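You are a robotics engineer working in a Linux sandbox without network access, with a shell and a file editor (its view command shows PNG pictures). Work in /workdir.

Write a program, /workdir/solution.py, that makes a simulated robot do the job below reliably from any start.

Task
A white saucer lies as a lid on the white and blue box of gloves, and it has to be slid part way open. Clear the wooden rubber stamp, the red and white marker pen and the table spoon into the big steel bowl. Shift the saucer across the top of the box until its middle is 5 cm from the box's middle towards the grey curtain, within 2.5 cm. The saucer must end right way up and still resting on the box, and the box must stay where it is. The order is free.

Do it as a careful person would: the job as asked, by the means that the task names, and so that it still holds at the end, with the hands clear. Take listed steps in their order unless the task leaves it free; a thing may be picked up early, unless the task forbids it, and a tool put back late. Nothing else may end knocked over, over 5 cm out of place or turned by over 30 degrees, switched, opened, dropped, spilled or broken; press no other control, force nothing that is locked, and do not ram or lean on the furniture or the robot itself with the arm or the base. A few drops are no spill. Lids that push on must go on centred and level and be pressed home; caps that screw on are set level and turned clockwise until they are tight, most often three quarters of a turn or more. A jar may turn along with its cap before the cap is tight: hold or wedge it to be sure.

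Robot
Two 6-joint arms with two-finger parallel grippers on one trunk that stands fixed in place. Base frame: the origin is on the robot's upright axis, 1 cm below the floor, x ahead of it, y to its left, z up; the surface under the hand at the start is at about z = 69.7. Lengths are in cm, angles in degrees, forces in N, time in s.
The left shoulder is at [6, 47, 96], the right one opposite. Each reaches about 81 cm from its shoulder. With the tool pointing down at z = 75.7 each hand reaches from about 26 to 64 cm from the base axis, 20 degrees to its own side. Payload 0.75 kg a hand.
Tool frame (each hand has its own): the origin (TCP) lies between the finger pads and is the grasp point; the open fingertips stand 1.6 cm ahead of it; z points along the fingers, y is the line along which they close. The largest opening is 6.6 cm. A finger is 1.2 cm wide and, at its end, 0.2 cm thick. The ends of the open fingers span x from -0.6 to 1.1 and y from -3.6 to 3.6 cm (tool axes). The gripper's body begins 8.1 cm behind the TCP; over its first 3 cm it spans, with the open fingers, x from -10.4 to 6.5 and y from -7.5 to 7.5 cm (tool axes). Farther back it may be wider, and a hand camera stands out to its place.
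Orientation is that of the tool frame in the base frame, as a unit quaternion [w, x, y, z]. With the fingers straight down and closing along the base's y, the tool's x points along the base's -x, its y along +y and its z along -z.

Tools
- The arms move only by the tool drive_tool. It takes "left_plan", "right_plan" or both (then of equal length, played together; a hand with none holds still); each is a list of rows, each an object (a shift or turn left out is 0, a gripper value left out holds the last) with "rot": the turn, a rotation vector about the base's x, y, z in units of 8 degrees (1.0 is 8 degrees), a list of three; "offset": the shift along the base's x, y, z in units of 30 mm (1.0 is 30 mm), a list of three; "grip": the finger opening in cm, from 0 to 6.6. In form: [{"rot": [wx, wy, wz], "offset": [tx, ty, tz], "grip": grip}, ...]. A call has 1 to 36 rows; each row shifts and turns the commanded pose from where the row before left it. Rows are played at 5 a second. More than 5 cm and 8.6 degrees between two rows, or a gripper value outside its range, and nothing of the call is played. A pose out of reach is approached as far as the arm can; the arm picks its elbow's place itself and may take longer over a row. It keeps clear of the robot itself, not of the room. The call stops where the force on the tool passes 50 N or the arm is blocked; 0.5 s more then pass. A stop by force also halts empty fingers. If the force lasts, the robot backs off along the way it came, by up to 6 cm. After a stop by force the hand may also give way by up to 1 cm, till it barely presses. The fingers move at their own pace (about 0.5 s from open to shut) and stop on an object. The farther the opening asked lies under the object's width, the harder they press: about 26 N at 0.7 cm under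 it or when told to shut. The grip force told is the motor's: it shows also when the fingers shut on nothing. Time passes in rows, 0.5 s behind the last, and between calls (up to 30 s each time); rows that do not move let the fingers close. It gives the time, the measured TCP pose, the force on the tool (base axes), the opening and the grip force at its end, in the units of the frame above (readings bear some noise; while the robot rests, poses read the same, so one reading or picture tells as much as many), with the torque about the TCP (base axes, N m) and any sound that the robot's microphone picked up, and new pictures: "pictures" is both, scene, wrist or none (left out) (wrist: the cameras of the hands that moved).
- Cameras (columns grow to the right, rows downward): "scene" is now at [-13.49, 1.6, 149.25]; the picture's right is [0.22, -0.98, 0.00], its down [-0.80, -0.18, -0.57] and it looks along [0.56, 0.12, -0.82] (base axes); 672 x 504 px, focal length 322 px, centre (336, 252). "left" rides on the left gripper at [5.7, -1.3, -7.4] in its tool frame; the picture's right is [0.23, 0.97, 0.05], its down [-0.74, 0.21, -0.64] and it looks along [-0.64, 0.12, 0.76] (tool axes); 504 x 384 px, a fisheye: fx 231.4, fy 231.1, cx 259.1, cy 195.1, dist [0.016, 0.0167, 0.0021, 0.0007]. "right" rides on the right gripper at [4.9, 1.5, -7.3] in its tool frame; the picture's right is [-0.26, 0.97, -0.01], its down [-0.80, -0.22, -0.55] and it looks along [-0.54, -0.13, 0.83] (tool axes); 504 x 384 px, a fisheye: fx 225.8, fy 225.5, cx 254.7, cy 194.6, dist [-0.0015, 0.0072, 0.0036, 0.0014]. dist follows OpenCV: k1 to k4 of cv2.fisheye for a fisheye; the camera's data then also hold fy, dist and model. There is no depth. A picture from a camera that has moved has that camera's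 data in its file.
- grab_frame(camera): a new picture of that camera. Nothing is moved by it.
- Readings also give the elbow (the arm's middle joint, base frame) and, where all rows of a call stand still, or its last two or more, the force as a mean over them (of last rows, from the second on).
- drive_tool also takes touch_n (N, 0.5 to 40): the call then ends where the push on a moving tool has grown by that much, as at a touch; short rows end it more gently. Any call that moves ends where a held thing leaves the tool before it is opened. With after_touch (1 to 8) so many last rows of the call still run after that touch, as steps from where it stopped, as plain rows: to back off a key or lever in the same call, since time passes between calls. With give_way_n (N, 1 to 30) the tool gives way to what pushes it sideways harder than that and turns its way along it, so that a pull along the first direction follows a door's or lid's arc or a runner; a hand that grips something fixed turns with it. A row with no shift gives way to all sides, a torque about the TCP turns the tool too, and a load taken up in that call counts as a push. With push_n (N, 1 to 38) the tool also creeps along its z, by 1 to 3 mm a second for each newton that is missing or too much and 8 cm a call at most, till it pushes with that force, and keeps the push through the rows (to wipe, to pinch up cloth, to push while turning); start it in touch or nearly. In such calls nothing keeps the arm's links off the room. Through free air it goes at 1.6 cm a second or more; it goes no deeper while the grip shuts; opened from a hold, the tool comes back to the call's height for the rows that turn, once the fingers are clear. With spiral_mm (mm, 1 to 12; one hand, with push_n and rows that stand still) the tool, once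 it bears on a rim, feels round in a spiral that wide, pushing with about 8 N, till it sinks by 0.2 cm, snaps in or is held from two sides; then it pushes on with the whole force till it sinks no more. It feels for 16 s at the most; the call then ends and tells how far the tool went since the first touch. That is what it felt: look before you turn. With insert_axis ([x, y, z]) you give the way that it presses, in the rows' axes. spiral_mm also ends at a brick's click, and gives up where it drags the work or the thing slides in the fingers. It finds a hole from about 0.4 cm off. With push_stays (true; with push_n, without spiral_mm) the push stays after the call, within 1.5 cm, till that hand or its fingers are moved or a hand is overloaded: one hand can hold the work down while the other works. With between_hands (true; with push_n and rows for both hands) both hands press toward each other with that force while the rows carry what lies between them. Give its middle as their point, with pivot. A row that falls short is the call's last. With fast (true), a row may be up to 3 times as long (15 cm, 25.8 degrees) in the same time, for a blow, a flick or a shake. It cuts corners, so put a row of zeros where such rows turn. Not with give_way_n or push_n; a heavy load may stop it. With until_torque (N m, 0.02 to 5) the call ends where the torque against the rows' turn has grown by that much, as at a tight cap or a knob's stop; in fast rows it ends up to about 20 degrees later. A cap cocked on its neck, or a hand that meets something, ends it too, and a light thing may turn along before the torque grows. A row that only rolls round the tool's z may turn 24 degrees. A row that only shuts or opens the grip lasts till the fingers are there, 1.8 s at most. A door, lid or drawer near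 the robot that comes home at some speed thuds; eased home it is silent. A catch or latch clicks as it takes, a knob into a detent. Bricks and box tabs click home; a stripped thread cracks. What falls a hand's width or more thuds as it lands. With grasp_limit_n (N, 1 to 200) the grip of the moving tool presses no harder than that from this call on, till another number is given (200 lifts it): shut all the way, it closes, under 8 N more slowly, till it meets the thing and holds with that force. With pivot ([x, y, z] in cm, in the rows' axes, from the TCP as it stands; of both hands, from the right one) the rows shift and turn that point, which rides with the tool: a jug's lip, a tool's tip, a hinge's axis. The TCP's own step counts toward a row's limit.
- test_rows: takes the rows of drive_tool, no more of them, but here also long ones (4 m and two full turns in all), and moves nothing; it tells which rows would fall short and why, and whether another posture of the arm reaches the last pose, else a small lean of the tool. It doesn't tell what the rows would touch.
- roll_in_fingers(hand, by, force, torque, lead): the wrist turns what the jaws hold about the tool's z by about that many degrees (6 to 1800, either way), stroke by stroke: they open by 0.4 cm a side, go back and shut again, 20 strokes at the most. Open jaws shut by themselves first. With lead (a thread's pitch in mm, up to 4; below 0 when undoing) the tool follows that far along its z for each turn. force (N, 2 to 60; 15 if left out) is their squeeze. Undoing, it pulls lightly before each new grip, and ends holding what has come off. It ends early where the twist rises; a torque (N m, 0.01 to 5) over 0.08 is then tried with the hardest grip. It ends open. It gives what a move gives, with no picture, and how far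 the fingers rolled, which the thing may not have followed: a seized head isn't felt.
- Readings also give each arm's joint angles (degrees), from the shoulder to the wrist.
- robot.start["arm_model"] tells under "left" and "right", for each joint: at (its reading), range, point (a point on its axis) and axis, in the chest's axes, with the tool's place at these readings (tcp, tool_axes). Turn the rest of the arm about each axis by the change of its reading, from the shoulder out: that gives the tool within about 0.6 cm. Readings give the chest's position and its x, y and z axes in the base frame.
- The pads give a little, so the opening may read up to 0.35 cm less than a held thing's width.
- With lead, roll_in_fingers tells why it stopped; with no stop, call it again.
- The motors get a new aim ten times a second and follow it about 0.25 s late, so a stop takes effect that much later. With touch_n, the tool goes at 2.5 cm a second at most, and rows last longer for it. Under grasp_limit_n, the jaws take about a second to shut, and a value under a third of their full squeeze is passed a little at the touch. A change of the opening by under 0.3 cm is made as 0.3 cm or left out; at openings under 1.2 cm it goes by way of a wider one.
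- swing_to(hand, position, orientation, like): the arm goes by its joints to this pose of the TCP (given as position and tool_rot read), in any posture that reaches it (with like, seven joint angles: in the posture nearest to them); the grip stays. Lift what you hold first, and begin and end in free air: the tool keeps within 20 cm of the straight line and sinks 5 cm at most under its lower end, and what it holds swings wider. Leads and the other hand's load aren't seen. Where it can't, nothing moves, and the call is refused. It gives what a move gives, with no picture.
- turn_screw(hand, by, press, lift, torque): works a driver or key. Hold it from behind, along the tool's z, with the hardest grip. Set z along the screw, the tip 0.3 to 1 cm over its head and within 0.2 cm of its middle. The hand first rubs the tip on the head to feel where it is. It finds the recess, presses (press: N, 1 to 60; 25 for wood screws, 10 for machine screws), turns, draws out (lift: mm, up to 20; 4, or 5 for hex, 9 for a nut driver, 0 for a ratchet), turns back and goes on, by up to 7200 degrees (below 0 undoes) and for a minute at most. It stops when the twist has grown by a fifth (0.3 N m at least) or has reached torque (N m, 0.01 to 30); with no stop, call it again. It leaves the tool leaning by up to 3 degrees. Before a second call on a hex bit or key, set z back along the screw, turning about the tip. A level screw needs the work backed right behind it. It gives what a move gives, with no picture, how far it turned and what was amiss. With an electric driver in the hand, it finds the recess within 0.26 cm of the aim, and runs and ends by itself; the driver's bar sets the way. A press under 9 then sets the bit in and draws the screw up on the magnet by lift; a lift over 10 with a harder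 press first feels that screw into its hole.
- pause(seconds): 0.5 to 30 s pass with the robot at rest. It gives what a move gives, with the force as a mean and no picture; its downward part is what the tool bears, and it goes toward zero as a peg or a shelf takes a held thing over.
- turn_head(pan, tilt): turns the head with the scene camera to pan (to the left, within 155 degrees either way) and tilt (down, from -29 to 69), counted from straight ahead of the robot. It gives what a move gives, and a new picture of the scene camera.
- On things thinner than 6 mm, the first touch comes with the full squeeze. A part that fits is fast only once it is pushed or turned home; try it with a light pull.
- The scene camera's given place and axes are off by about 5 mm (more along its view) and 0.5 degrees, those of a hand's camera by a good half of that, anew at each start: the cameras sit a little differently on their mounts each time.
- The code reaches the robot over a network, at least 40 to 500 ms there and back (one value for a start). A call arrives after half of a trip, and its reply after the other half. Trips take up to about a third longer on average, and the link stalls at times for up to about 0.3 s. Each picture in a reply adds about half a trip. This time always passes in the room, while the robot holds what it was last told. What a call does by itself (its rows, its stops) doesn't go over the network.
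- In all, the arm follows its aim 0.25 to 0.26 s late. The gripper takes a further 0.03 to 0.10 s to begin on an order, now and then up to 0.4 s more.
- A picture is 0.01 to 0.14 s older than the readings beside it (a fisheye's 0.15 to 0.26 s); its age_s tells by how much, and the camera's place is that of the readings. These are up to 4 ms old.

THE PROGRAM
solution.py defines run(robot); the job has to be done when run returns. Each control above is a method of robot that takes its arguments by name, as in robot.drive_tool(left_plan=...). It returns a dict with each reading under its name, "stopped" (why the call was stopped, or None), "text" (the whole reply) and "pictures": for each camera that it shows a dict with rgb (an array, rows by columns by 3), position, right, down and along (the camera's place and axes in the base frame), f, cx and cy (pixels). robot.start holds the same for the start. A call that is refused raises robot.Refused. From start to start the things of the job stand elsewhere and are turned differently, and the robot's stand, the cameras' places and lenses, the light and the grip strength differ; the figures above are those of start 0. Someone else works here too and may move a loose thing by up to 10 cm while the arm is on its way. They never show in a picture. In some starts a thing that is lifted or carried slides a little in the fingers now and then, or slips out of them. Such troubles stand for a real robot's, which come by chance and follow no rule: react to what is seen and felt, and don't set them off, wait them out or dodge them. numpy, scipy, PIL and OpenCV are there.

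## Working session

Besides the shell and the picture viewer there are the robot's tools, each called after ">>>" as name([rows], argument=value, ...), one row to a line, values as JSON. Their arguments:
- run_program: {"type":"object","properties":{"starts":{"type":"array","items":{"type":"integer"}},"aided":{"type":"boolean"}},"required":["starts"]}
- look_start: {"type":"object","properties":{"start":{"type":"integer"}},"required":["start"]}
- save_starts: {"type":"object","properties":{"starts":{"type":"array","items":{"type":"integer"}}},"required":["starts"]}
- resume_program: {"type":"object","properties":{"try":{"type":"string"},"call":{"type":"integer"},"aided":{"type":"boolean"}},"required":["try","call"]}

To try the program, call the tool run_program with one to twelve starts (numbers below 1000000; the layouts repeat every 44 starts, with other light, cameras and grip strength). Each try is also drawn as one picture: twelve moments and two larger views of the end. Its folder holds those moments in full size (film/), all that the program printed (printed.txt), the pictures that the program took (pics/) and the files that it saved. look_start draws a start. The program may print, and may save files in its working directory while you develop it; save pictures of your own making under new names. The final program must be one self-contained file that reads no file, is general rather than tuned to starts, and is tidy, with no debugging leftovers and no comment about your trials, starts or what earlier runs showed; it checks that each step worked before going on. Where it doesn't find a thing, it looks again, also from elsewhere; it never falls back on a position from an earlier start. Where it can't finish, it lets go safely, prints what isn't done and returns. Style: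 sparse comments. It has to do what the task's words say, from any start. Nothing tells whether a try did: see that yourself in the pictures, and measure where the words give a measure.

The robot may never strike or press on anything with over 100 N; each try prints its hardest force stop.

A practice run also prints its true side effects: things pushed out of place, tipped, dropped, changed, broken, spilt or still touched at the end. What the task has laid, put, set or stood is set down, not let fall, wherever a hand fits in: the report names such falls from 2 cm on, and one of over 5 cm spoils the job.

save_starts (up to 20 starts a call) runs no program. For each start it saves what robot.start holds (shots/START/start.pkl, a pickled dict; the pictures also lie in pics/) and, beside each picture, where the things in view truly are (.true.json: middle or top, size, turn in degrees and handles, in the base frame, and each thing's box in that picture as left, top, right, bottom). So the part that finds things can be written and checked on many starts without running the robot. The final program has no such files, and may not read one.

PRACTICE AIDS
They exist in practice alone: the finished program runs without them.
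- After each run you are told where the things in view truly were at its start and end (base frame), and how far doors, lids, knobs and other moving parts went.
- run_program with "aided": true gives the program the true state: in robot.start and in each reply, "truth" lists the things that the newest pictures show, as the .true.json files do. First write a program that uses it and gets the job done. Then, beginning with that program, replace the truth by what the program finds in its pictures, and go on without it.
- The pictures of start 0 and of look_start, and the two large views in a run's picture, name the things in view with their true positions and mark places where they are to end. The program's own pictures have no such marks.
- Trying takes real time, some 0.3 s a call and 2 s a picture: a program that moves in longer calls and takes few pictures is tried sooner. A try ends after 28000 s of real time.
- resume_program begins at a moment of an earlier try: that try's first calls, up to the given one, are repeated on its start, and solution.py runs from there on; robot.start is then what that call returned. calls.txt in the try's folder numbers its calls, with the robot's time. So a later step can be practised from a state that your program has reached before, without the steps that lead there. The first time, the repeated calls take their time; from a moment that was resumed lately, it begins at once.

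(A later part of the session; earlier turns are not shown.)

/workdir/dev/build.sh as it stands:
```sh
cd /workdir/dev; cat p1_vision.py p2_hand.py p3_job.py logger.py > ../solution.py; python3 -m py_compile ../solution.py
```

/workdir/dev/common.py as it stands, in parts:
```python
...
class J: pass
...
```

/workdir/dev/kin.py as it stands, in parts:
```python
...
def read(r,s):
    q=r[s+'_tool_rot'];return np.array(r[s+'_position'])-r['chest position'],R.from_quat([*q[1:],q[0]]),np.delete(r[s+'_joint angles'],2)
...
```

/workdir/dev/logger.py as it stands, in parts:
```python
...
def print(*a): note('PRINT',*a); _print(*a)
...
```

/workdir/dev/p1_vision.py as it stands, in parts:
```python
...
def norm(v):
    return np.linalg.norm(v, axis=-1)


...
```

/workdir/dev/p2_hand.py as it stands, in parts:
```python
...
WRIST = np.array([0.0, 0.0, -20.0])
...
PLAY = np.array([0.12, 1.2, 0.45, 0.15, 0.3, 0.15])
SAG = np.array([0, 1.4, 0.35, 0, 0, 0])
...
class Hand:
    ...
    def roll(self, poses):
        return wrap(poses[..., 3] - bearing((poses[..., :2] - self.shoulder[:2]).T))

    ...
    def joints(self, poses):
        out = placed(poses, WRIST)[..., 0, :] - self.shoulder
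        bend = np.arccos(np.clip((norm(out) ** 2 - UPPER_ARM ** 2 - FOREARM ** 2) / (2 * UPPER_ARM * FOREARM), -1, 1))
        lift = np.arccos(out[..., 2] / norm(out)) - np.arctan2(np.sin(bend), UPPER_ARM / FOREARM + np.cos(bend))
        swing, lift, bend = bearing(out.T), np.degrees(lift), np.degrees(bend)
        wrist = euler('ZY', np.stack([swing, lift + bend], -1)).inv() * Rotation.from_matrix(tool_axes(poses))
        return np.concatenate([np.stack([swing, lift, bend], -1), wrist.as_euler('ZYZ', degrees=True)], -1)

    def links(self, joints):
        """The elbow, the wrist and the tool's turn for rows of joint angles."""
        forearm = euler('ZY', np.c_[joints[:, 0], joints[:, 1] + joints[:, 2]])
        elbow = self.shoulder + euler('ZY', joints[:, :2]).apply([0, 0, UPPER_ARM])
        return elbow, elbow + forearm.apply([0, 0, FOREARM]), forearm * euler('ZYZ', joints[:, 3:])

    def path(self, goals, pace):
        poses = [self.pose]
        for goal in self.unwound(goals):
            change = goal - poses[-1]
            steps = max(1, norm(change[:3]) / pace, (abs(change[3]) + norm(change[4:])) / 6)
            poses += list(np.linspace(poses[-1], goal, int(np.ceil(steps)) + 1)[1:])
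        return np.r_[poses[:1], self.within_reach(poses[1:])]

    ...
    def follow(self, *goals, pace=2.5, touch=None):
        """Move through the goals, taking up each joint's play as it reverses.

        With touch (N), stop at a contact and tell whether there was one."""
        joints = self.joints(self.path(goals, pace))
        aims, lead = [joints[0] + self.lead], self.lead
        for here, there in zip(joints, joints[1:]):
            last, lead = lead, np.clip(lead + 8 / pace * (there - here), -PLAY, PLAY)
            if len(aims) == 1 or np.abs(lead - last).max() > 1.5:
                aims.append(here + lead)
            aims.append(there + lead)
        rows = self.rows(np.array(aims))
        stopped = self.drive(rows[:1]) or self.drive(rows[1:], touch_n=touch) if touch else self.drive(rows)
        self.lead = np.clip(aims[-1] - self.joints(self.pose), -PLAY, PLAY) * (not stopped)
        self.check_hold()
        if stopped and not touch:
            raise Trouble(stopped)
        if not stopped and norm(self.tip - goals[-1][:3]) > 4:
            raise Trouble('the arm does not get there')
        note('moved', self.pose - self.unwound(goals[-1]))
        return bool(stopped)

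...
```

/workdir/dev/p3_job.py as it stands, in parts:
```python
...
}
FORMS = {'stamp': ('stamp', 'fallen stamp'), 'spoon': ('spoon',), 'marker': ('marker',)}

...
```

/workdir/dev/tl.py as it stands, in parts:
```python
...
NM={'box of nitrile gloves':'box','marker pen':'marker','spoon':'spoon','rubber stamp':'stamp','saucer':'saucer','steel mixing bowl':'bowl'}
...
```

>>> run_program(starts=[0], aided=true)

```text
start 0: the program ran to its end; ended at 284 s after 145 calls; force stops 0; side effects: none; picture: runs/008_start0/film.png
truly, at the start (base frame, cm): rubber stamp middle [37.7, -10.1, 80.3], turned 1.0 degrees; mixing bowl top [40.8, 14.9, 70.1], turned -9.0 degrees; marker pen middle [45.8, -9.3, 76.8], turned 91.0 degrees; spoon middle [29.5, -10.0, 76.8], turned -84.0 degrees; saucer middle [37.7, -9.4, 76.8], turned 1.0 degrees; box of nitrile gloves middle [37.7, -9.4, 72.8], turned 1.0 degrees; steel mixing bowl middle [40.8, 14.9, 75.6], turned -9.0 degrees; mixed cracker bag middle [46.3, -26.7, 87.7], turned -109.0 degrees; mixed cracker bag middle [50.4, -26.7, 88.2], turned -171.0 degrees; mixed cracker bag middle [44.6, -33.1, 85.5], turned -76.0 degrees; mixed cracker bag middle [50.3, -32.2, 87.8], turned -93.0 degrees; mixed cracker bag middle [50.3, -35.4, 88.6], turned 155.0 degrees; mixed cracker bag middle [45.6, -27.3, 82.2], turned -122.0 degrees; mixed cracker bag middle [52.9, -22.4, 85.6], turned -166.0 degrees; mixed cracker bag middle [47.3, -29.6, 83.0], turned -78.0 degrees; mixed cracker bag middle [50.9, -31.7, 85.8], turned 153.0 degrees
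truly, at the end (base frame, cm): rubber stamp middle [41.5, 11.1, 73.8], turned 60.0 degrees; mixing bowl top [41.3, 13.3, 70.1], turned 3.0 degrees; marker pen middle [39.8, 15.0, 72.1], turned -171.0 degrees; spoon middle [40.8, 12.8, 74.2], turned 4.0 degrees; saucer middle [42.2, -9.8, 76.8], turned -6.0 degrees; box of nitrile gloves middle [37.7, -9.4, 72.8], turned 1.0 degrees; mixed cracker bag middle [44.6, -33.1, 85.5], turned -76.0 degrees; mixed cracker bag middle [50.3, -35.4, 88.6], turned 155.0 degrees; mixed cracker bag middle [50.3, -32.2, 87.8], turned -93.0 degrees; mixed cracker bag middle [46.3, -26.7, 87.7], turned -109.0 degrees; mixed cracker bag middle [49.0, -38.8, 84.3], turned -40.0 degrees; mixed cracker bag middle [47.3, -29.6, 83.0], turned -78.0 degrees; mixed cracker bag middle [50.4, -26.7, 88.2], turned -171.0 degrees; mixed cracker bag middle [55.2, -39.8, 86.8], turned 61.0 degrees; mixed cracker bag middle [55.0, -34.2, 87.5], turned 4.0 degrees; mixed cracker bag middle [45.6, -27.3, 82.2], turned -122.0 degrees
truly, parts that move: sealer timer dial turns from -120 (shut) to 120 (open) degrees: -85.7 at the start, -85.7 to -85.7 on the way, -85.7 at the end; sealer arm turns from -22 (shut) to 0 (open) degrees: -22 at the start, -22 to -22 on the way, -22 at the end
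not cleared: [] saucer True
```

```bash
cd /workdir/dev && python3 tl.py 008_start0 | cut -c1-130 | tr -s ' '; grep moved ../runs/008_start0/notes.txt | tr -s ' ' | sed 's/moved //' | paste - - - | cut -c1-200
```

```text
0 TRUE stamp [37.7, -10.1, 80.3] yaw 1.0 tilt 1 [76.6, 84.1]
0 TRUE marker [45.8, -9.3, 76.8] yaw 91.0 tilt 0 [76.0, 77.7]
0 TRUE spoon [29.5, -10.0, 76.8] yaw -84.0 tilt 1 [75.9, 77.6]
0 TRUE saucer [37.7, -9.4, 76.8] yaw 1.0 tilt 0 [76.0, 77.7]
0 TRUE box [37.7, -9.4, 72.8] yaw 1.0 tilt 0 [69.7, 76.0]
0 TRUE bowl [40.8, 14.9, 75.6] yaw -9.0 tilt 0 [69.7, 81.6]
3 first 1.01 <bowl 41.2,15.2 z69.7 y0 s0.97 m0.89> <box 37.9,-9.3 z69.7 y1 s0.73 m0.73> <saucer 38.2,-9.1 z76.0 y0 s0.93 m0.93>
5 range <saucer 37.1,-8.9 z74.4 y0 s0.77 m0.77>
7 range <saucer 37.4,-9.1 z75.1 y0 s0.86 m0.86>
7 survey 1.02 68.71 [-0.99 0.11 0. ] <saucer 37.8,-9.2 z75.1 y0 s0.94 m0.94> <box 37.5,-9.2 z68.7 y1 s0.72 m0.72> <bowl 40.9,15
9 plan left [ 0. 157.15 16.49 -8.33] 1.91
9 plan right [ 0. -9.6 -0.02 -0.01] 0.00
12 far <stamp 38.6,-10.4 z75.7 y-4 s0.84 m0.70>
14 near <stamp 38.0,-10.5 z75.7 y-3 s0.94 m0.78> [37.82 -9.57 84.66]
19 TRUE stamp [38.1, -9.8, 80.3] yaw 1.0 tilt 1 [76.6, 84.1]
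19 grip 2.48 25.90 [ 0.14 -0.12 -0.03]
20 TRUE stamp [38.0, -9.7, 85.0] yaw 1.0 tilt 1 [81.2, 88.8]
20 lifted 2.48
21 bowl plan [ -0.18 -0.8 -156.89 16.36 -8.01] 4.71 [ 40.68 14.73 73.55 -156.89 -18.19 0.95]
22 TRUE stamp [39.1, 17.3, 91.7] yaw 51.0 tilt 2 [87.9, 95.5]
23 bowl far <bowl 41.9,14.2 z68.7 y0 s0.69 m0.77>
24 TRUE stamp [40.4, 15.0, 78.6] yaw 52.0 tilt 3 [74.8, 82.5]
25 bowl near <bowl floor 41.5,14.4 z68.7 y0 s0.67 m0.84>
26 TRUE stamp [40.6, 14.5, 75.8] yaw 52.0 tilt 3 [72.0, 79.7]
28 TRUE stamp [41.0, 14.1, 73.9] yaw 53.0 tilt 2 [70.1, 77.7]
28 lower 0.57 [-0.2, 1.8, 0.4]
30 lower 0.52 [2.3, -1.5, -0.4]
39 plan left [ -2.74 -33.36 -1.01 -0.03] 0.01
39 plan right [-2.61 37.34 -0.11 -0.06] 0.00
41 far <spoon 30.1,-10.4 z75.1 y-86 s0.77 m0.75>
43 near <spoon 29.5,-10.5 z75.1 y-87 s0.80 m0.79> [29.88 -7.74 78.81]
48 lower 0.56 [10.1, -23.8, -2.8]
50 lower 0.74 [5.4, -13.0, 0.9]
50 down 0.74 [-0.22 0.38 0.74] [ 29.39 -7.68 75.14 -87. -0.08 1.01]
51 grip 0.86 25.60 [-0.29 0.53 0.5 ]
52 TRUE spoon [29.2, -9.7, 81.0] yaw -84.0 tilt 1 [80.1, 82.0]
52 lifted 0.86
53 bowl plan [ -2.89 2.36 -20.37 3.45 0.35] 7.25 [ 37.97 17.89 73.38 -20.37 3.35 -0.87]
54 TRUE spoon [41.4, 15.4, 94.0] yaw -17.0 tilt 6 [92.1, 95.8]
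55 bowl far <bowl 42.1,15.3 z69.5 y0 s0.68 m0.76>
56 TRUE spoon [41.5, 17.1, 79.5] yaw -15.0 tilt 7 [77.6, 81.5]
57 bowl near <bowl floor 41.0,15.1 z69.5 y0 s0.64 m0.82>
58 TRUE spoon [41.1, 16.9, 76.2] yaw -15.0 tilt 7 [74.1, 78.2]
60 TRUE spoon [41.0, 16.7, 74.4] yaw -15.0 tilt 5 [72.8, 76.1]
62 TRUE spoon [40.9, 16.3, 74.3] yaw -19.0 tilt 7 [72.4, 76.2]
68 plan left [ 4.5 16.9 15.6 7.2] 4.34
68 plan right [ 4.37 115.61 -1.48 1. ] 1.63
70 far <marker 45.4,-9.2 z75.9 y89 s0.91 m0.91>
72 near <marker 45.5,-9.7 z75.9 y89 s0.91 m0.91> [45.61 -4.68 79.49]
77 lower 0.81 [7.3, 8.3, -1.6]
79 lower 0.18 [-10.9, -11.0, -1.0]
79 down 0.18 [-0.2 -0.33 0.18] [ 45.58 -5.26 75.92 269. 1.02 1.46]
80 grip 1.84 26.00 [-0.22 -0.37 0.21]
81 TRUE marker [45.5, -9.4, 81.4] yaw 92.0 tilt 3 [80.5, 82.3]
81 lifted 1.84
82 relay [ 27.51 -0.21 69.84 101.14 -0.69 -1.64] 9.27
83 TRUE marker [31.4, 2.8, 93.1] yaw -105.0 tilt 5 [91.8, 94.4]
84 TRUE marker [26.5, 3.6, 75.6] yaw -75.0 tilt 6 [74.2, 77.0]
85 TRUE marker [26.5, 3.5, 72.1] yaw -76.0 tilt 6 [70.8, 73.5]
87 TRUE marker [26.6, 3.8, 70.9] yaw -76.0 tilt 5 [69.6, 72.1]
87 lower 0.46 [-0.4, 0.5, -0.8]
89 lower -0.03 [0.2, -0.1, 2.3]
90 TRUE marker [26.6, 3.7, 70.5] yaw -76.0 tilt 0 [69.7, 71.4]
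94 plan left [ 3.84 54.6 7.18 0.09] 2.34
94 plan right [ 3.96 -59.16 7.12 0.11] 2.35
96 far <marker 27.9,3.7 z69.6 y-80 s0.91 m0.93>
98 near <marker 27.3,4.0 z69.6 y-81 s0.75 m0.94> [28.6 -0.3 72.35]
104 lower 0.06 [4.5, -8.8, -3.1]
104 down 0.06 [-0.04 0.38 0.06] [ 27.89 0.08 69.71 -81. 1.22 -7.07]
105 grip 1.84 25.50 [-0.13 0.58 0.13]
106 TRUE marker [26.6, 4.2, 75.5] yaw -75.0 tilt 1 [74.5, 76.5]
106 lifted 1.84
107 bowl plan [ -5.3 0.25 -156.62 -4.19 6.15] 4.81 [ 35.56 15.78 72.24 -156.62 6.28 -3.98]
108 TRUE marker [47.2, 17.7, 92.7] yaw -151.0 tilt 16 [90.1, 95.3]
109 bowl far <bowl 41.3,14.4 z69.7 y0 s0.54 m0.58>
110 TRUE marker [38.3, 17.0, 77.3] yaw -149.0 tilt 16 [74.7, 79.8]
111 bowl near <bowl floor 41.7,14.6 z69.7 y0 s0.47 m0.53>
112 TRUE stamp [40.5, 12.6, 73.8] yaw 52.0 tilt 0 [70.1, 77.5]
112 TRUE marker [38.9, 16.6, 74.6] yaw -149.0 tilt 14 [72.1, 77.0]
112 TRUE spoon [40.5, 14.0, 74.3] yaw -15.0 tilt 20 [72.4, 76.2]
114 TRUE stamp [41.2, 11.8, 73.8] yaw 57.0 tilt 0 [70.1, 77.5]
114 TRUE marker [39.3, 16.3, 73.5] yaw -149.0 tilt 14 [71.1, 75.9]
114 TRUE spoon [41.6, 13.1, 74.3] yaw -8.0 tilt 23 [72.5, 76.2]
114 TRUE bowl [41.1, 14.0, 75.6] yaw -2.0 tilt 0 [69.7, 81.6]
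114 lower 1.44 [-1.1, 1.2, -0.8]
116 TRUE spoon [41.5, 13.1, 74.3] yaw -8.0 tilt 28 [72.4, 76.2]
116 lower 1.32 [2.2, -2.7, 1.2]
118 TRUE stamp [41.5, 11.1, 73.8] yaw 60.0 tilt 0 [70.1, 77.5]
118 TRUE marker [39.8, 15.0, 72.1] yaw -171.0 tilt 20 [69.7, 74.5]
118 TRUE spoon [41.1, 12.4, 74.3] yaw 2.0 tilt 27 [72.0, 76.6]
118 TRUE bowl [41.3, 13.3, 75.6] yaw 3.0 tilt 0 [69.7, 81.6]
119 TRUE spoon [40.8, 12.8, 74.2] yaw 4.0 tilt 18 [71.8, 76.7]
125 way [ 4.82 -0.02]
125 push plan right [-164.65 7.99 0. ] 0.00 [ 4.82 -0.02]
128 saucer near <saucer 37.7,-10.2 z76.1 y0 s0.62 m0.75>
132 lower -0.06 [-1.8, -2.6, 1.5]
136 TRUE saucer [38.9, -9.7, 76.8] yaw -3.0 tilt 0 [76.0, 77.7]
137 TRUE saucer [39.7, -9.9, 76.8] yaw -5.0 tilt 0 [76.0, 77.7]
138 TRUE saucer [40.6, -9.8, 76.8] yaw -5.0 tilt 0 [76.0, 77.7]
139 TRUE saucer [41.4, -9.8, 76.8] yaw -5.0 tilt 0 [76.0, 77.7]
140 TRUE saucer [42.2, -9.8, 76.8] yaw -6.0 tilt 0 [76.0, 77.7]
145 way [0.09 0.38]
145 PRINT not cleared: [] saucer True
1 [-0.42 -0.05 0.14 0.11 -1.03 0.11]	2 [-0.31 0.12 0.18 -0. -1.03 -0.23]	4 [-0.08 0.07 -0.41 0. 1.03 0.57]
6 [ 0.06 -0.06 -0.06 0.11 -0.23 -0.11]	8 [-0.3 0.03 0.6 0. -1.6 -0.57]	11 [-0.08 0.19 -0.51 -0.19 -0.37 0.03]
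13 [-0.19 0.02 -0.09 -0.43 0.17 -0.31]	16 [-0.05 0.12 -0.36 -0.25 0.35 -0.36]	17 [ 0.02 0. -0.08 0.23 -0.12 -0.2 ]
18 [-0.03 0.06 -0.04 0.23 -0.04 -0.33]	20 [-0.09 0.1 -0.33 0.11 -0.13 0.02]	22 [-0.03 -0.15 0.79 -0.08 -0.5 0.3 ]
24 [ 0.12 0.14 0.34 0.04 -0.23 0.1 ]	26 [ 0.04 0.01 -0.01 -0.08 -0.25 0.23]	28 [ 0.36 -0.4 1.07 0.06 -0.96 0.77]
30 [ 0.33 -0.35 1.02 0.17 -0.6 0.71]	33 [-0.09 0.07 -0.14 0.23 0.23 0.01]	34 [-0.21 0.07 0.02 0.25 -0.15 0.05]
37 [-0.31 -0.06 0.48 0. -1.26 0.23]	40 [ 0. 0.05 -0.38 0.38 -0.15 -0.13]	42 [-0. -0.19 0.07 -0.03 -0.19 0.36]
45 [-0.03 0.13 -0.28 0.24 -0.09 -0.53]	46 [-0.04 0.09 0.07 -0.57 0.06 -0.04]	48 [-0.18 0.6 2.36 -0.73 0.32 -0.92]
50 [-0.23 0.41 2.54 -0.73 -0.01 -0.61]	52 [-0.22 0.22 -0.65 0.32 0.43 -1.04]	54 [-0.11 -0.26 1.03 0.09 -0.89 0.32]
56 [-0.13 0.06 0.71 0.31 -0.27 -0.14]	58 [-0.09 0.2 -0.14 0.09 0.06 -0.2 ]	60 [-0.14 -0.03 -0.04 -0.27 0.33 -0.03]
63 [-0.11 0.1 0.15 0.11 0.13 0.1 ]	64 [ 0.02 -0.05 0.27 -0. -0.2 0.15]	67 [-0.37 0.06 0.55 -0.11 -1.37 0.12]
69 [-0.04 0.09 -0.69 0.19 -1.19 -2.59]	71 [ 0.04 0.02 -0.08 -0.13 0.21 -0.09]	74 [-0.09 -0.04 -0.42 -0.13 0.29 0.47]
75 [-0.01 -0.02 0.03 -0.13 -0.04 -0.01]	77 [-0.03 -0.11 2.61 -0.13 0.37 0.23]	79 [-0.17 -0.29 1.98 0.35 0.61 0.64]
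81 [-0.08 0. -0.48 -0.08 0.25 -0.08]	84 [ 0.02 -0.09 0.22 0.3 -0.09 0.5 ]	85 [-0.07 -0.19 -0.22 -0.11 0.23 0.54]
87 [ 0.05 0.15 1.46 -0.18 0.13 -0.12]	89 [ 0.03 -0. 0.97 0.3 -0.02 -0.14]	91 [-0.13 -0.23 -0.45 0. 0.2 0.43]
93 [-0.38 -0.12 0.64 0.11 -1.37 -0.12]	95 [ 0.14 -0.02 -0.75 0.01 -0.03 -1.01]	97 [-0.11 0.26 -0.94 -0.07 0.57 -1.74]
100 [-0.35 0.71 -1.95 0.03 0.87 -1.8 ]	101 [-0.06 0.09 -0.19 -0.3 -0.02 -0.16]	102 [-0.04 -0.05 0.14 -0.07 0.12 0.35]
104 [-0. 0.16 1.85 0.02 0.18 -0.3 ]	106 [-0.16 0.21 -0.19 0.09 0.23 -0.8 ]	108 [-0.15 -0. 0.35 0.32 0.09 -0.19]
110 [ 0.02 0.1 0.28 -0.26 0.12 0.14]	112 [-0.06 0.06 -0.01 -0.01 -0.07 -0.01]	114 [ 0.27 -0.23 0.94 0.21 -0.36 0.3 ]
116 [ 0.13 -0.24 0.82 -0.26 0.07 0.37]	119 [-0.07 0.18 -0.26 0.36 0.13 -0.54]	120 [ 0.02 0.14 0.1 -0.11 -0.03 0.1 ]
123 [-0.29 0.04 0.68 0.23 -1.26 0.46]	126 [ 0.18 0.12 -0.5 -0.11 -1.19 -0.46]	127 [-0.08 0.19 -0.15 0.24 -0.15 -0.37]
130 [ 0.06 0.27 0.17 0.47 -0.16 -0.28]	132 [ 0.16 0.1 1.44 0.12 -0.62 -0.71]	133 [-0.08 -0.07 -0.13 0.01 0.19 0.21]
134 [-0.2 -0.16 -0.34 0.12 0.54 0.44]	135 [-0.24 -0.26 -0.36 0.12 0.31 0.89]	136 [ 0.04 -0.1 -0.27 -0.11 0.31 0.22]
137 [-0. -0.22 -0.3 0.01 0.31 0.79]	138 [ 0.06 -0.11 -0.23 0.01 0.19 0.33]	139 [ 0.04 -0.09 -0.27 0.24 0.08 0.31]
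140 [-0.06 -0.12 -0.25 0.24 0.08 0.43]	141 [ 0.03 -0.15 -0.04 -0.69 0.58 0.16]	142 [-0.11 0.06 -0.02 0.23 -0.12 -0.01]
144 [-0.48 -0.04 0.3 0.23 -1.83 -0.81]		
```

```bash
cd /workdir/dev && cat > t7.py <<'E'
exec(open('p1_vision.py').read());exec(open('p2_hand.py').read())
from common import *
import sys
np.set_printoptions(precision=2,suppress=True,linewidth=200)
L=[l for l in pickle.load(open('../runs/'+sys.argv[1]+'/log.pkl','rb')) if l[0]!='note']
j=J();j.reply=L[0][2];H={k:Hand(j,k) for k in('left','right')}
side=sys.argv[2];h=H[side];lo,hi=int(sys.argv[3]),int(sys.argv[4])
cmd=None
def tojoints(p,R):
    jj=j.reply;q=R.as_quat();j.reply={side+'_position':p,side+'_tool_rot':np.roll(q,1)};o=h.joints(h.pose);j.reply=jj;return o
for n,(name,k,r) in enumerate(L):
    if name!='drive_tool':continue
    if cmd is None:
        _,w,t=h.links((h.joints(h.pose)-SAG)[None]);cmd=[(w-t.apply(WRIST))[0],t[0]]
    q0=h.joints(h.pose);j.reply=r;q1=h.joints(h.pose)
    if side+'_plan' in k:
        tr=[tojoints(*cmd)[1]]
        for row in k[side+'_plan']:
            cmd=[cmd[0]+3*np.array(row.get('offset',[0,0,0])),Rotation.from_rotvec(8*np.array(row.get('rot',[0,0,0.])),degrees=True)*cmd[1]];tr.append(tojoints(*cmd)[1])
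        if lo<=n<=hi: print(n,'q',q1[[1,2,4]],'dq',(q1-q0)[[1,2,4]],'lead',(tojoints(*cmd)+SAG-q1)[[1,2,4]],r[side+'_contact_force'],np.diff(tr)[-10:].round(1))
    if r['stopped']: cmd=None
E
python3 t7.py 008_start0 left 94 104; python3 t7.py 008_start0 left 0 27
```

```text
95 q [62.38 41.09 84.53] dq [ 78.76 -56.05 -13.34] lead [-0.59  1.64 -0.97] [-11.0, 24.2, 0.0] [4.1 4.2 4.3 4.4 4.5 4.7 4.9 5.3 5.8 0. ]
97 q [70.36 44.58 73.85] dq [  7.98   3.5  -10.68] lead [-0.73  3.21 -2.54] [0.0, -1.5, 3.9] [1.7 0.6 0.6 0.7 0.7 0.8 0.9 0.9 1. ]
99 q [70.37 44.95 73.42] dq [ 0.01  0.37 -0.43] lead [-0.73  2.84 -2.1 ] [-2.7, 3.9, 3.6] [0. 0.]
100 q [70.01 48.98 69.97] dq [-0.36  4.03 -3.45] lead [-3.25  3.03 -2.06] [10.6, -23.9, -8.9] [-0.3 -2.6]
101 q [67.8  49.54 69.77] dq [-2.2   0.56 -0.21] lead [-3.29  2.67 -1.73] [6.1, -13.4, -8.4] [-0.  -1.1 -1.1]
102 q [68.24 50.01 68.44] dq [ 0.44  0.48 -1.33] lead [-0.63  2.73 -1.81] [1.8, -2.0, 4.1] [2.3 0.8]
103 q [68.38 50.23 68.19] dq [ 0.14  0.21 -0.25] lead [-0.77  2.88 -1.85] [2.3, -6.4, 2.9] [0.]
104 q [69.81 51.1  66.39] dq [ 1.43  0.87 -1.8 ] lead [ 1.69  1.44 -4.02] [4.5, -8.8, -3.1] [0.2 0.2 0.2 0.2 0.2 0.2 0.2 0.3 0.3 0.3]
1 q [-16.3   97.9   97.38] dq [-49.78  38.71   9.14] lead [ 0.23 -0.3   0.65] [9.7, -3.6, 5.5] [-4.  -3.8 -3.7 -3.5 -3.3 -3.1 -2.9 -2.7 -2.4 -2.1]
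10 q [41.24 57.63 64.39] dq [ 57.63 -40.4  -32.94] lead [ 1.58 -1.96  1.47] [-9.7, 17.2, -3.6] [2.  2.  2.1 2.1 2.1 2.2 2.2 2.3 2.3 2.4]
11 q [52.47 41.82 67.22] dq [ 11.23 -15.81   2.83] lead [ 1.32 -1.7   1.33] [-11.8, 23.1, -3.9] [2.5 2.6 2.8 3.  0. ]
13 q [66.98 28.5  66.59] dq [ 14.5  -13.32  -0.63] lead [ 1.25 -1.67  1.02] [-13.3, 24.4, -0.3] [0.  1.8 1.8 1.9 2.  2.1 2.3 2.4]
15 q [67.09 28.3  66.24] dq [ 0.12 -0.2  -0.35] lead [ 1.13 -1.48  1.37] [-9.3, 16.4, 0.9] [0. 0.]
16 q [67.56 29.11 65.59] dq [ 0.47  0.81 -0.64] lead [ 0.84 -0.5   0.86] [3.6, -7.3, 5.1] [0.  0.1]
17 q [71.27 25.41 65.23] dq [ 3.71 -3.7  -0.37] lead [ 0.9  -1.05  0.64] [-15.5, 27.2, 0.2] [0.3 1.7 1.8]
18 q [74.94 21.5  65.63] dq [ 3.66 -3.91  0.4 ] lead [ 0.95 -1.03  0.38] [-15.0, 26.4, 1.9] [0.3 1.7 1.8]
19 q [74.95 21.61 64.83] dq [ 0.01  0.11 -0.8 ] lead [ 0.93 -1.14  1.18] [-4.0, 6.5, 3.4] [0. 0.]
20 q [72.59 17.36 71.35] dq [-2.36 -4.25  6.53] lead [-0.69 -3.18  2.41] [2.5, -6.2, -8.3] [-2.  -0.4 -0.3 -0.1 -0.2 -0.8]
22 q [24.31 88.29 54.79] dq [-48.28  70.93 -16.56] lead [-1.02 -0.18  0.7 ] [11.2, -12.8, -1.2] [-4.2 -3.8 -3.5 -3.3 -3.1 -3.  -2.9 -2.8 -2.7  0. ]
24 q [41.61 89.13 38.16] dq [ 17.3    0.84 -16.63] lead [ 0.83 -0.69  0.39] [-8.6, 9.9, 2.9] [1.3 1.4 1.4 1.4 1.5 1.5 1.6 1.6 1.6 1.7]
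26 q [45.85 88.23 35.06] dq [ 4.24 -0.9  -3.1 ] lead [ 0.88 -0.91  0.86] [-8.0, 10.3, 5.0] [-0.   1.4  1.4  1.4]
27 q [46.16 87.71 35.17] dq [ 0.31 -0.52  0.11] lead [ 0.58 -0.39  0.25] [-7.0, 9.4, 6.3] [0.]
```

```bash
cd /workdir/dev && cat > ed.py <<'E'
class F:
    def __init__(s,p): s.p='/workdir/dev/'+p; s.t=open(s.p).read()
    def __enter__(s): return s
    def __exit__(s,e,*a):
        if e is None: open(s.p,'w').write(s.t)
    def sub(s,a,b):
        assert s.t.count(a)==1,(s.t.count(a),a); s.t=s.t.replace(a,b)
    def between(s,a,b,new):
        i=s.t.index(a);j=s.t.index(b,i) if b else len(s.t);s.t=s.t[:i]+new+s.t[j:]
E
python3 - <<'E'
from ed import F
with F('p2_hand.py') as f:
    f.sub("self.lead = np.clip(aims[-1] - self.joints(self.pose), -PLAY, PLAY) * (not stopped)","self.lead = lead * (not stopped)")
with F('p3_job.py') as f:
    f.sub("'spoon': ('spoon',), 'marker': ('marker',)}","'marker': ('marker',), 'spoon': ('spoon',)}")
E
sh build.sh
cat > ev.py <<'E'
# compact event log: moves of things that are not in a hand, and key notes
import pickle,sys,glob,re,numpy as np
from tl import NM
def events(path,keep):
    L=pickle.load(open(path+'/log.pkl','rb'));n=0;last={};out=[];rd=L[0][2]
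    for name,k,r in L:
        if name=='note':
            if r[0] in keep: out.append(f"{n} "+re.sub(r'\[ ','[',re.sub(' +',' ',' '.join(r)))[:keep[r[0]]])
            continue
        if name!='start': n+=1
        if 'left_position' in r: rd=r
        for t in r.get('truth',[]):
            if t['name'] in NM and 'centre' in t:
                nm=NM[t['name']];v=np.r_[t['centre'],t['tilt']/10*(nm!='marker')]
                held=nm in('stamp','marker','spoon') and any(rd[s+'_finger_force']>5 and rd[s+'_opening']>.1 and np.linalg.norm(v[:3]-rd[s+'_position'])<6.5 for s in('left','right'))
                if nm in last and np.abs(v-last[nm]).max()>0.6:
                    if not held: out.append(f"{n} *{nm} {np.round(v[:3]-last[nm][:3],1).tolist()} t{t['tilt']}".replace(', ',','))
                    last[nm]=v
                if held or nm not in last: last[nm]=v
                if name=='start' and nm=='box': out.append(f"TRUE {t['size'][0]/20.5:.2f} {t['foot_top_z'][0]}")
    print('==',path.split('/')[-1],' | '.join(out))
K={'survey':20,'down':30,'grip':10,'PRINT':80,'STOP':80,'SOUND':90,'way':30,'relay':60,'plan':50}
for a in sys.argv[1:]:
    for p in sorted(glob.glob('/workdir/runs/'+a),key=lambda p:int(p.split('start')[-1])): events(p,K)
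E
```

```text
(no output)
```

>>> run_program(starts=[1,2,3,4,5,6], aided=true)

```text
start 1: the program ran to its end; ended at 869 s after 220 calls; force stops 10, the hardest at 59 N; side effects: left tub tipped; sachet was pushed out of place; sachet was pushed out of place; sachet was pushed out of place; sachet was pushed out of place; sachet was pushed out of place; picture: runs/009_start1/film.png
truly, at the start (base frame, cm): rubber stamp middle [40.8, 1.4, 86.8], turned 0.0 degrees; mixing bowl top [38.5, 23.9, 75.5], turned 0.0 degrees; marker pen middle [49.7, 2.4, 83.0], turned 90.0 degrees; spoon middle [31.9, 2.2, 82.9], turned -90.0 degrees; saucer middle [40.8, 2.3, 83.0], turned 0.0 degrees; box of nitrile gloves middle [40.8, 2.3, 78.6], turned 0.0 degrees; mixed cracker bag middle [43.9, -23.0, 94.9], turned -109.0 degrees; steel mixing bowl middle [38.5, 23.9, 81.7], turned 0.0 degrees; mixed cracker bag middle [48.3, -22.9, 95.5], turned -172.0 degrees; mixed cracker bag middle [43.1, -23.7, 88.9], turned -122.0 degrees; mixed cracker bag middle [51.1, -18.3, 92.6], turned -166.0 degrees; mixed cracker bag middle [42.0, -30.0, 92.5], turned -76.0 degrees; mixed cracker bag middle [45.0, -26.1, 89.8], turned -78.0 degrees; mixed cracker bag middle [48.3, -29.1, 95.0], turned -94.0 degrees; mixed cracker bag middle [48.8, -19.1, 86.3], turned -141.0 degrees; mixed cracker bag middle [47.5, -27.8, 87.8], turned 178.0 degrees
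truly, at the end (base frame, cm): rubber stamp middle [37.8, 1.7, 84.5], turned -64.0 degrees; mixing bowl top [37.3, 18.4, 75.5], turned 29.0 degrees; marker pen middle [51.6, -0.7, 82.9], turned 82.0 degrees; spoon middle [24.1, 3.4, 76.0], turned -107.0 degrees; saucer middle [45.0, 0.0, 83.0], turned 10.0 degrees; box of nitrile gloves middle [42.5, -1.1, 78.6], turned 5.0 degrees; mixed cracker bag middle [27.6, -40.0, 78.6], turned 48.0 degrees; mixed cracker bag middle [38.0, -28.6, 83.1], turned 75.0 degrees; mixed cracker bag middle [28.5, -43.1, 76.2], turned -178.0 degrees; mixed cracker bag middle [24.4, -36.1, 76.8]; mixed cracker bag middle [38.4, -27.0, 81.8]; mixed cracker bag middle [44.4, -30.2, 83.0], turned 74.0 degrees; mixed cracker bag middle [30.4, -28.3, 78.3], turned 95.0 degrees; mixed cracker bag middle [33.5, -25.5, 80.3], turned 114.0 degrees; mixed cracker bag middle [23.0, -30.2, 77.3]; mixed cracker bag middle [31.6, -34.0, 75.9]
stamp: it is no longer there
stamp: it does not stay in one place
stamp: stopped in row 23 (right hand): the force on the tool passed its limit at 50 N (the readings are from after the stop); the commanded pose is now the measured one
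stamp: it does not stay in one place
stamp: it is no longer there
stamp: it does not stay in one place
stamp: it is no longer there
marker: it does not stay in one place
marker: it does not stay in one place
marker: stopped in row 4 (left hand): the force on the tool passed its limit at 50 N (the readings are from after the stop); the commanded pose is now the measured one
marker: the arm does not get there
marker: it is no longer there
marker: it is no longer there
marker: it is no longer there
spoon: it is no longer there
spoon: it is no longer there
spoon: it is no longer there
spoon: stopped in row 5 (left hand): the force on the tool passed its limit at 59 N (the readings are from after the stop); the commanded pose is now the measured one
spoon: it is no longer there
spoon: stopped in row 5 (left hand): the force on the tool passed its limit at 50 N (the readings are from after the stop); the commanded pose is now the measured one
spoon: stopped in row 4 (left hand): the force on the tool passed its limit at 50 N (the readings are from after the stop); the commanded pose is now the measured one
saucer: stopped in row 4 (right hand): the force on the tool passed its limit at 50 N (the readings are from after the stop); the commanded pose is now the measured one
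saucer: stopped in row 4 (left hand): the force on the tool passed its limit at 58 N (the readings are from after the stop); the commanded pose is now the measured one
saucer: stopped in row 4 (right hand): the force on the tool passed its limit at 50 N (the readings are from after the stop); the commanded pose is now the measured one
saucer: stopped in row 4 (right hand): the force on the tool passed its limit at 50 N (the readings are from after the stop); the commanded pose is now the measured one
saucer: stopped in row 4 (right hand): the force on the tool passed its limit at 59 N (the readings are from after the stop); the commanded pose is now the measured one
not cleared: ['stamp', 'marker', 'spoon'] saucer False

start 2: the program ran to its end; ended at 760 s after 383 calls; force stops 7, the hardest at 52 N; side effects: glove box was pushed out of place; picture: runs/009_start2/film.png
truly, at the start (base frame, cm): rubber stamp middle [49.9, -12.9, 84.6], turned -3.0 degrees; mixing bowl top [46.4, 13.3, 73.6], turned -13.0 degrees; marker pen middle [58.7, -12.6, 80.9], turned 87.0 degrees; spoon middle [41.2, -11.7, 80.8], turned 87.0 degrees; saucer middle [50.0, -12.2, 80.9], turned -3.0 degrees; box of nitrile gloves middle [50.0, -12.2, 76.6], turned -3.0 degrees; mixed cracker bag middle [50.5, -33.1, 92.6], turned -112.0 degrees; mixed cracker bag middle [54.9, -33.4, 93.2], turned -174.0 degrees; mixed cracker bag middle [48.3, -39.9, 90.3], turned -79.0 degrees; mixed cracker bag middle [54.5, -39.3, 92.8], turned -98.0 degrees; mixed cracker bag middle [49.7, -33.8, 86.7], turned -126.0 degrees; mixed cracker bag middle [51.4, -36.3, 87.6], turned -81.0 degrees; mixed cracker bag middle [54.2, -42.7, 93.6], turned 149.0 degrees; mixed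 cracker bag middle [57.8, -29.0, 90.4], turned -169.0 degrees; mixed cracker bag middle [55.2, -38.9, 90.6], turned 149.0 degrees; mixed cracker bag middle [61.2, -33.3, 90.8], turned 14.0 degrees
truly, at the end (base frame, cm): rubber stamp middle [45.9, 14.7, 77.6], turned 59.0 degrees; mixing bowl top [46.4, 13.3, 73.6], turned -13.0 degrees; marker pen middle [76.0, -16.1, 80.9], turned 93.0 degrees; spoon middle [39.6, -2.3, 74.1], turned 58.0 degrees; saucer middle [65.1, -15.8, 80.9], turned 3.0 degrees; box of nitrile gloves middle [67.9, -16.5, 76.6], turned 3.0 degrees; mixed cracker bag middle [48.3, -40.0, 90.2], turned -79.0 degrees; mixed cracker bag middle [50.5, -33.1, 92.6], turned -111.0 degrees; mixed cracker bag middle [54.3, -42.7, 93.5], turned 149.0 degrees; mixed cracker bag middle [54.5, -39.4, 92.7], turned -97.0 degrees; mixed cracker bag middle [51.4, -36.4, 87.6], turned -80.0 degrees; mixed cracker bag middle [49.7, -33.8, 86.7], turned -126.0 degrees; mixed cracker bag middle [52.6, -46.4, 89.0], turned -44.0 degrees; mixed cracker bag middle [54.9, -33.4, 93.2], turned -173.0 degrees; mixed cracker bag middle [49.4, -41.3, 83.6], turned -86.0 degrees; mixed cracker bag middle [59.4, -41.8, 92.4], turned 0.0 degrees
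truly, parts that move: sealer timer dial turns from -120 (shut) to 120 (open) degrees: -85.7 at the start, -85.7 to -85.7 on the way, -85.7 at the end; sealer arm turns from -22 (shut) to 0 (open) degrees: -22 at the start, -22 to -22 on the way, -22 at the end
marker: the fingers met something on the way down
marker: the fingers met something on the way down
marker: the fingers met something on the way down
marker: the fingers met something on the way down
marker: the fingers met something on the way down
marker: the fingers met something on the way down
marker: the fingers met something on the way down
spoon: the fingers met something on the way down
spoon: stopped in row 3 (right hand): the force on the tool passed its limit at 50 N (the readings are from after the stop); the commanded pose is now the measured one
spoon: it is no longer there
spoon: stopped in row 3 (right hand): the force on the tool passed its limit at 50 N (the readings are from after the stop); the commanded pose is now the measured one
spoon: stopped in row 3 (right hand): the force on the tool passed its limit at 50 N (the readings are from after the stop); the commanded pose is now the measured one
spoon: the fingers met something on the way down
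spoon: stopped in row 8 (left hand): the force on the tool passed its limit at 50 N (the readings are from after the stop); the commanded pose is now the measured one
saucer: stopped in row 3 (right hand): the force on the tool passed its limit at 50 N (the readings are from after the stop); the commanded pose is now the measured one
saucer: stopped in row 3 (right hand): the force on the tool passed its limit at 52 N (the readings are from after the stop); the commanded pose is now the measured one
saucer: stopped in row 4 (right hand): the force on the tool passed its limit at 50 N (the readings are from after the stop); the commanded pose is now the measured one
not cleared: ['marker', 'spoon'] saucer False

start 3: the program ran to its end; ended at 907 s after 354 calls; force stops 5, the hardest at 60 N; side effects: none; picture: runs/009_start3/film.png
truly, at the start (base frame, cm): rubber stamp middle [51.3, -13.7, 80.0], turned -1.0 degrees; mixing bowl top [42.7, 11.9, 69.5], turned -20.0 degrees; marker pen middle [59.6, -13.1, 76.4], turned 89.0 degrees; spoon middle [42.7, -14.0, 76.3], turned -80.0 degrees; saucer middle [51.3, -12.9, 76.4], turned -1.0 degrees; box of nitrile gloves middle [51.3, -12.9, 72.3], turned -1.0 degrees; steel mixing bowl middle [42.7, 11.9, 75.2], turned -20.0 degrees; mixed cracker bag middle [47.6, -30.7, 87.4], turned -111.0 degrees; mixed cracker bag middle [51.8, -31.0, 88.0], turned -173.0 degrees; mixed cracker bag middle [54.4, -26.7, 85.3], turned -168.0 degrees; mixed cracker bag middle [46.8, -31.4, 81.9], turned -124.0 degrees; mixed cracker bag middle [45.6, -37.2, 85.2], turned -78.0 degrees; mixed cracker bag middle [51.4, -36.5, 87.5], turned -96.0 degrees; mixed cracker bag middle [48.5, -33.7, 82.7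], turned -80.0 degrees; mixed cracker bag middle [51.4, -39.7, 88.3], turned 151.0 degrees; mixed cracker bag middle [52.1, -36.1, 85.6], turned 151.0 degrees
truly, at the end (base frame, cm): rubber stamp middle [41.6, 11.1, 73.3], turned -61.0 degrees; mixing bowl top [42.7, 11.9, 69.5], turned -20.0 degrees; marker pen middle [65.1, -13.1, 70.1], turned 89.0 degrees; spoon middle [45.8, -22.4, 73.4], turned -101.0 degrees; saucer middle [57.5, -9.0, 76.4], turned -1.0 degrees; box of nitrile gloves middle [53.4, -11.0, 72.3], turned -2.0 degrees; mixed cracker bag middle [45.8, -37.4, 85.2], turned -79.0 degrees; mixed cracker bag middle [51.5, -40.0, 88.3], turned 150.0 degrees; mixed cracker bag middle [47.9, -30.9, 87.4], turned -111.0 degrees; mixed cracker bag middle [51.6, -36.8, 87.5], turned -97.0 degrees; mixed cracker bag middle [49.9, -43.4, 84.0], turned -44.0 degrees; mixed cracker bag middle [52.0, -31.2, 88.0], turned -174.0 degrees; mixed cracker bag middle [52.3, -36.4, 85.5], turned 150.0 degrees; mixed cracker bag middle [48.8, -34.0, 82.7], turned -81.0 degrees; mixed cracker bag middle [47.1, -31.6, 81.9], turned -125.0 degrees; mixed cracker bag middle [56.3, -39.1, 87.2], turned 1.0 degrees
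truly, parts that move: sealer timer dial turns from -120 (shut) to 120 (open) degrees: -85.7 at the start, -85.7 to -85.7 on the way, -85.7 at the end; sealer arm turns from -22 (shut) to 0 (open) degrees: -22 at the start, -22 to -22 on the way, -22 at the end
stamp: the fingers closed on nothing
marker: it is no longer there
marker: the arm does not get there
marker: the fingers met something on the way down
marker: the fingers met something on the way down
marker: the fingers met something on the way down
marker: it is nowhere to be seen
marker: it is no longer there
spoon: the fingers met something on the way down
spoon: stopped in row 2 (right hand): the force on the tool passed its limit at 50 N (the readings are from after the stop); the commanded pose is now the measured one
spoon: the fingers met something on the way down
spoon: stopped in row 9 (right hand): the force on the tool passed its limit at 60 N (the readings are from after the stop); the commanded pose is now the measured one
spoon: the fingers met something on the way down
spoon: it is no longer there
spoon: stopped in row 3 (right hand): the force on the tool passed its limit at 55 N (the readings are from after the stop); the commanded pose is now the measured one
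saucer: the arm does not get there
saucer: stopped in row 3 (right hand): the force on the tool passed its limit at 50 N (the readings are from after the stop); the commanded pose is now the measured one
saucer: the saucer is no longer there
saucer: the saucer is no longer there
saucer: the saucer is no longer there
not cleared: ['marker', 'spoon'] saucer False

start 4: the program crashed; ended at 15 s after 5 calls; force stops 0; side effects: none; picture: runs/009_start4/film.png
truly, at the start (base frame, cm): rubber stamp middle [51.7, -5.3, 85.6], turned -5.0 degrees; mixing bowl top [46.2, 18.3, 74.6], turned -3.0 degrees; marker pen middle [60.4, -5.4, 81.9], turned 85.0 degrees; spoon middle [42.5, -4.4, 81.8], turned -85.0 degrees; saucer middle [51.7, -4.6, 81.9], turned -5.0 degrees; box of nitrile gloves middle [51.7, -4.6, 77.6], turned -5.0 degrees; mixed cracker bag middle [48.1, -28.1, 93.5], turned -115.0 degrees; mixed cracker bag middle [52.5, -28.6, 94.1], turned -176.0 degrees; mixed cracker bag middle [47.2, -28.7, 87.7], turned -128.0 degrees; mixed cracker bag middle [45.6, -34.8, 91.2], turned -81.0 degrees; mixed cracker bag middle [48.8, -31.3, 88.5], turned -83.0 degrees; steel mixing bowl middle [46.2, 18.3, 80.6], turned -3.0 degrees; mixed cracker bag middle [55.5, -24.2, 91.3], turned -172.0 degrees; mixed cracker bag middle [51.6, -34.4, 93.5], turned -96.0 degrees; mixed cracker bag middle [52.5, -34.0, 91.5], turned 147.0 degrees; mixed cracker bag middle [51.5, -37.8, 94.4], turned 149.0 degrees
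truly, at the end (base frame, cm): rubber stamp middle [51.7, -5.3, 85.6], turned -5.0 degrees; mixing bowl top [46.2, 18.3, 74.6], turned -3.0 degrees; marker pen middle [60.4, -5.4, 81.9], turned 85.0 degrees; spoon middle [42.5, -4.4, 81.8], turned -85.0 degrees; saucer middle [51.7, -4.6, 81.9], turned -5.0 degrees; box of nitrile gloves middle [51.7, -4.6, 77.6], turned -5.0 degrees; mixed cracker bag middle [55.5, -24.2, 91.3], turned -172.0 degrees; mixed cracker bag middle [62.6, -26.2, 91.5], turned 139.0 degrees; mixed cracker bag middle [52.5, -28.6, 94.1], turned -176.0 degrees; mixed cracker bag middle [58.7, -28.7, 91.7], turned 13.0 degrees; mixed cracker bag middle [53.2, -24.8, 85.2], turned -147.0 degrees; mixed cracker bag middle [59.9, -25.8, 84.5], turned 149.0 degrees; mixed cracker bag middle [48.1, -28.1, 93.5], turned -115.0 degrees; mixed cracker bag middle [60.6, -31.3, 95.9], turned -2.0 degrees; small yellow bowl middle [79.0, -1.1, 76.6], turned 5.0 degrees; mixed cracker bag middle [56.8, -25.0, 77.8], turned -97.0 degrees
Traceback (most recent call last):
  File "solution.py", line 1108, in run
    try: _run(L)
         ~~~~^^^
  File "solution.py", line 1073, in run
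    job.survey()
    ~~~~~~~~~~^^
  File "solution.py", line 624, in survey
    raise Trouble("the hand's camera does not show the saucer")
<run_path>.Trouble: the hand's camera does not show the saucer

start 5: the program ran to its end; ended at 253 s after 123 calls; force stops 0; side effects: none; picture: runs/009_start5/film.png
truly, at the start (base frame, cm): rubber stamp middle [33.0, -10.4, 81.3], turned -2.0 degrees; mixing bowl top [43.2, 14.1, 70.9], turned 7.0 degrees; marker pen middle [41.3, -9.9, 77.8], turned 88.0 degrees; spoon middle [24.6, -9.1, 77.7], turned -87.0 degrees; saucer middle [33.0, -9.6, 77.8], turned -2.0 degrees; box of nitrile gloves middle [33.0, -9.6, 73.7], turned -2.0 degrees; mixed cracker bag middle [46.0, -28.7, 88.8], turned -112.0 degrees; mixed cracker bag middle [50.1, -28.9, 89.4], turned -173.0 degrees; mixed cracker bag middle [49.8, -34.6, 88.9], turned -96.0 degrees; mixed cracker bag middle [49.6, -37.7, 89.8], turned 151.0 degrees; mixed cracker bag middle [44.0, -35.2, 86.6], turned -78.0 degrees; mixed cracker bag middle [50.5, -34.0, 86.9], turned 151.0 degrees; mixed cracker bag middle [46.9, -31.7, 84.1], turned -80.0 degrees; mixed cracker bag middle [45.2, -29.3, 83.3], turned -125.0 degrees; mixed cracker bag middle [52.8, -24.6, 86.7], turned -169.0 degrees; mixed cracker bag middle [58.4, -31.2, 91.1], turned -3.0 degrees
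truly, at the end (base frame, cm): rubber stamp middle [45.2, 13.9, 74.7], turned -41.0 degrees; mixing bowl top [44.0, 13.3, 70.9], turned 5.0 degrees; marker pen middle [44.4, 11.2, 73.0], turned -22.0 degrees; spoon middle [43.0, 11.6, 75.4], turned 76.0 degrees; saucer middle [37.7, -10.2, 77.8], turned -8.0 degrees; box of nitrile gloves middle [33.0, -9.6, 73.7], turned -2.0 degrees; mixed cracker bag middle [44.0, -35.2, 86.6], turned -78.0 degrees; mixed cracker bag middle [49.6, -37.7, 89.8], turned 151.0 degrees; mixed cracker bag middle [49.8, -34.6, 88.9], turned -96.0 degrees; mixed cracker bag middle [46.0, -28.7, 88.8], turned -112.0 degrees; mixed cracker bag middle [48.2, -41.2, 85.4], turned -42.0 degrees; mixed cracker bag middle [50.1, -28.9, 89.4], turned -173.0 degrees; mixed cracker bag middle [50.5, -34.0, 86.9], turned 151.0 degrees; mixed cracker bag middle [46.9, -31.7, 84.1], turned -80.0 degrees; mixed cracker bag middle [54.5, -42.5, 88.1], turned 58.0 degrees; mixed cracker bag middle [45.2, -29.3, 83.3], turned -125.0 degrees
truly, parts that move: sealer arm turns from -22 (shut) to 0 (open) degrees: -22 at the start, -22 to -22 on the way, -22 at the end; sealer timer dial turns from -120 (shut) to 120 (open) degrees: -85.7 at the start, -85.7 to -85.7 on the way, -85.7 at the end
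not cleared: [] saucer True

start 6: the program ran to its end; ended at 561 s after 273 calls; force stops 0; side effects: none; picture: runs/009_start6/film.png
truly, at the start (base frame, cm): rubber stamp middle [51.1, -15.3, 79.5], turned 0.0 degrees; mixing bowl top [46.2, 13.1, 69.2], turned 15.0 degrees; marker pen middle [59.3, -14.6, 76.0], turned 90.0 degrees; spoon middle [42.5, -13.9, 75.9], turned -92.0 degrees; saucer middle [51.1, -14.5, 76.0], turned 0.0 degrees; box of nitrile gloves middle [51.1, -14.5, 72.0], turned 0.0 degrees; mixed cracker bag middle [51.7, -30.5, 86.9], turned -109.0 degrees; mixed cracker bag middle [55.8, -30.6, 87.4], turned -171.0 degrees; mixed cracker bag middle [49.9, -36.9, 84.8], turned -77.0 degrees; mixed cracker bag middle [55.6, -36.2, 87.0], turned -94.0 degrees; mixed cracker bag middle [51.0, -31.2, 81.4], turned -123.0 degrees; mixed cracker bag middle [55.6, -39.3, 87.8], turned 153.0 degrees; mixed cracker bag middle [52.7, -33.4, 82.3], turned -79.0 degrees; mixed cracker bag middle [58.3, -26.3, 84.9], turned -167.0 degrees; mixed cracker bag middle [62.4, -33.5, 89.9], turned 6.0 degrees; mixed cracker bag middle [61.7, -30.2, 85.3], turned 17.0 degrees
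truly, at the end (base frame, cm): rubber stamp middle [46.4, 11.8, 73.0], turned 27.0 degrees; mixing bowl top [47.0, 12.0, 69.2], turned 32.0 degrees; marker pen middle [46.5, 9.4, 71.4], turned 18.0 degrees; spoon middle [47.8, 13.2, 73.6], turned -82.0 degrees; saucer middle [56.1, -15.4, 76.0], turned -9.0 degrees; box of nitrile gloves middle [51.2, -14.5, 72.0], turned 0.0 degrees; mixed cracker bag middle [49.9, -36.9, 84.8], turned -77.0 degrees; mixed cracker bag middle [55.6, -39.3, 87.8], turned 153.0 degrees; mixed cracker bag middle [51.7, -30.5, 86.9], turned -109.0 degrees; mixed cracker bag middle [55.6, -36.2, 87.0], turned -94.0 degrees; mixed cracker bag middle [54.3, -42.8, 83.5], turned -40.0 degrees; mixed cracker bag middle [52.7, -33.4, 82.3], turned -79.0 degrees; mixed cracker bag middle [55.8, -30.6, 87.5], turned -171.0 degrees; mixed cracker bag middle [51.0, -31.2, 81.4], turned -123.0 degrees; mixed cracker bag middle [56.3, -35.6, 85.1], turned 152.0 degrees; mixed cracker bag middle [51.0, -38.2, 78.5], turned -83.0 degrees
truly, parts that move: sealer arm turns from -22 (shut) to 0 (open) degrees: -22 at the start, -22 to -22 on the way, -22 at the end; sealer timer dial turns from -120 (shut) to 120 (open) degrees: -85.7 at the start, -85.7 to -85.7 on the way, -85.7 at the end
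marker: it is no longer there
marker: the fingers met something on the way down
marker: the fingers met something on the way down
marker: it does not stay in one place
marker: it is no longer there
not cleared: ['marker'] saucer True
```

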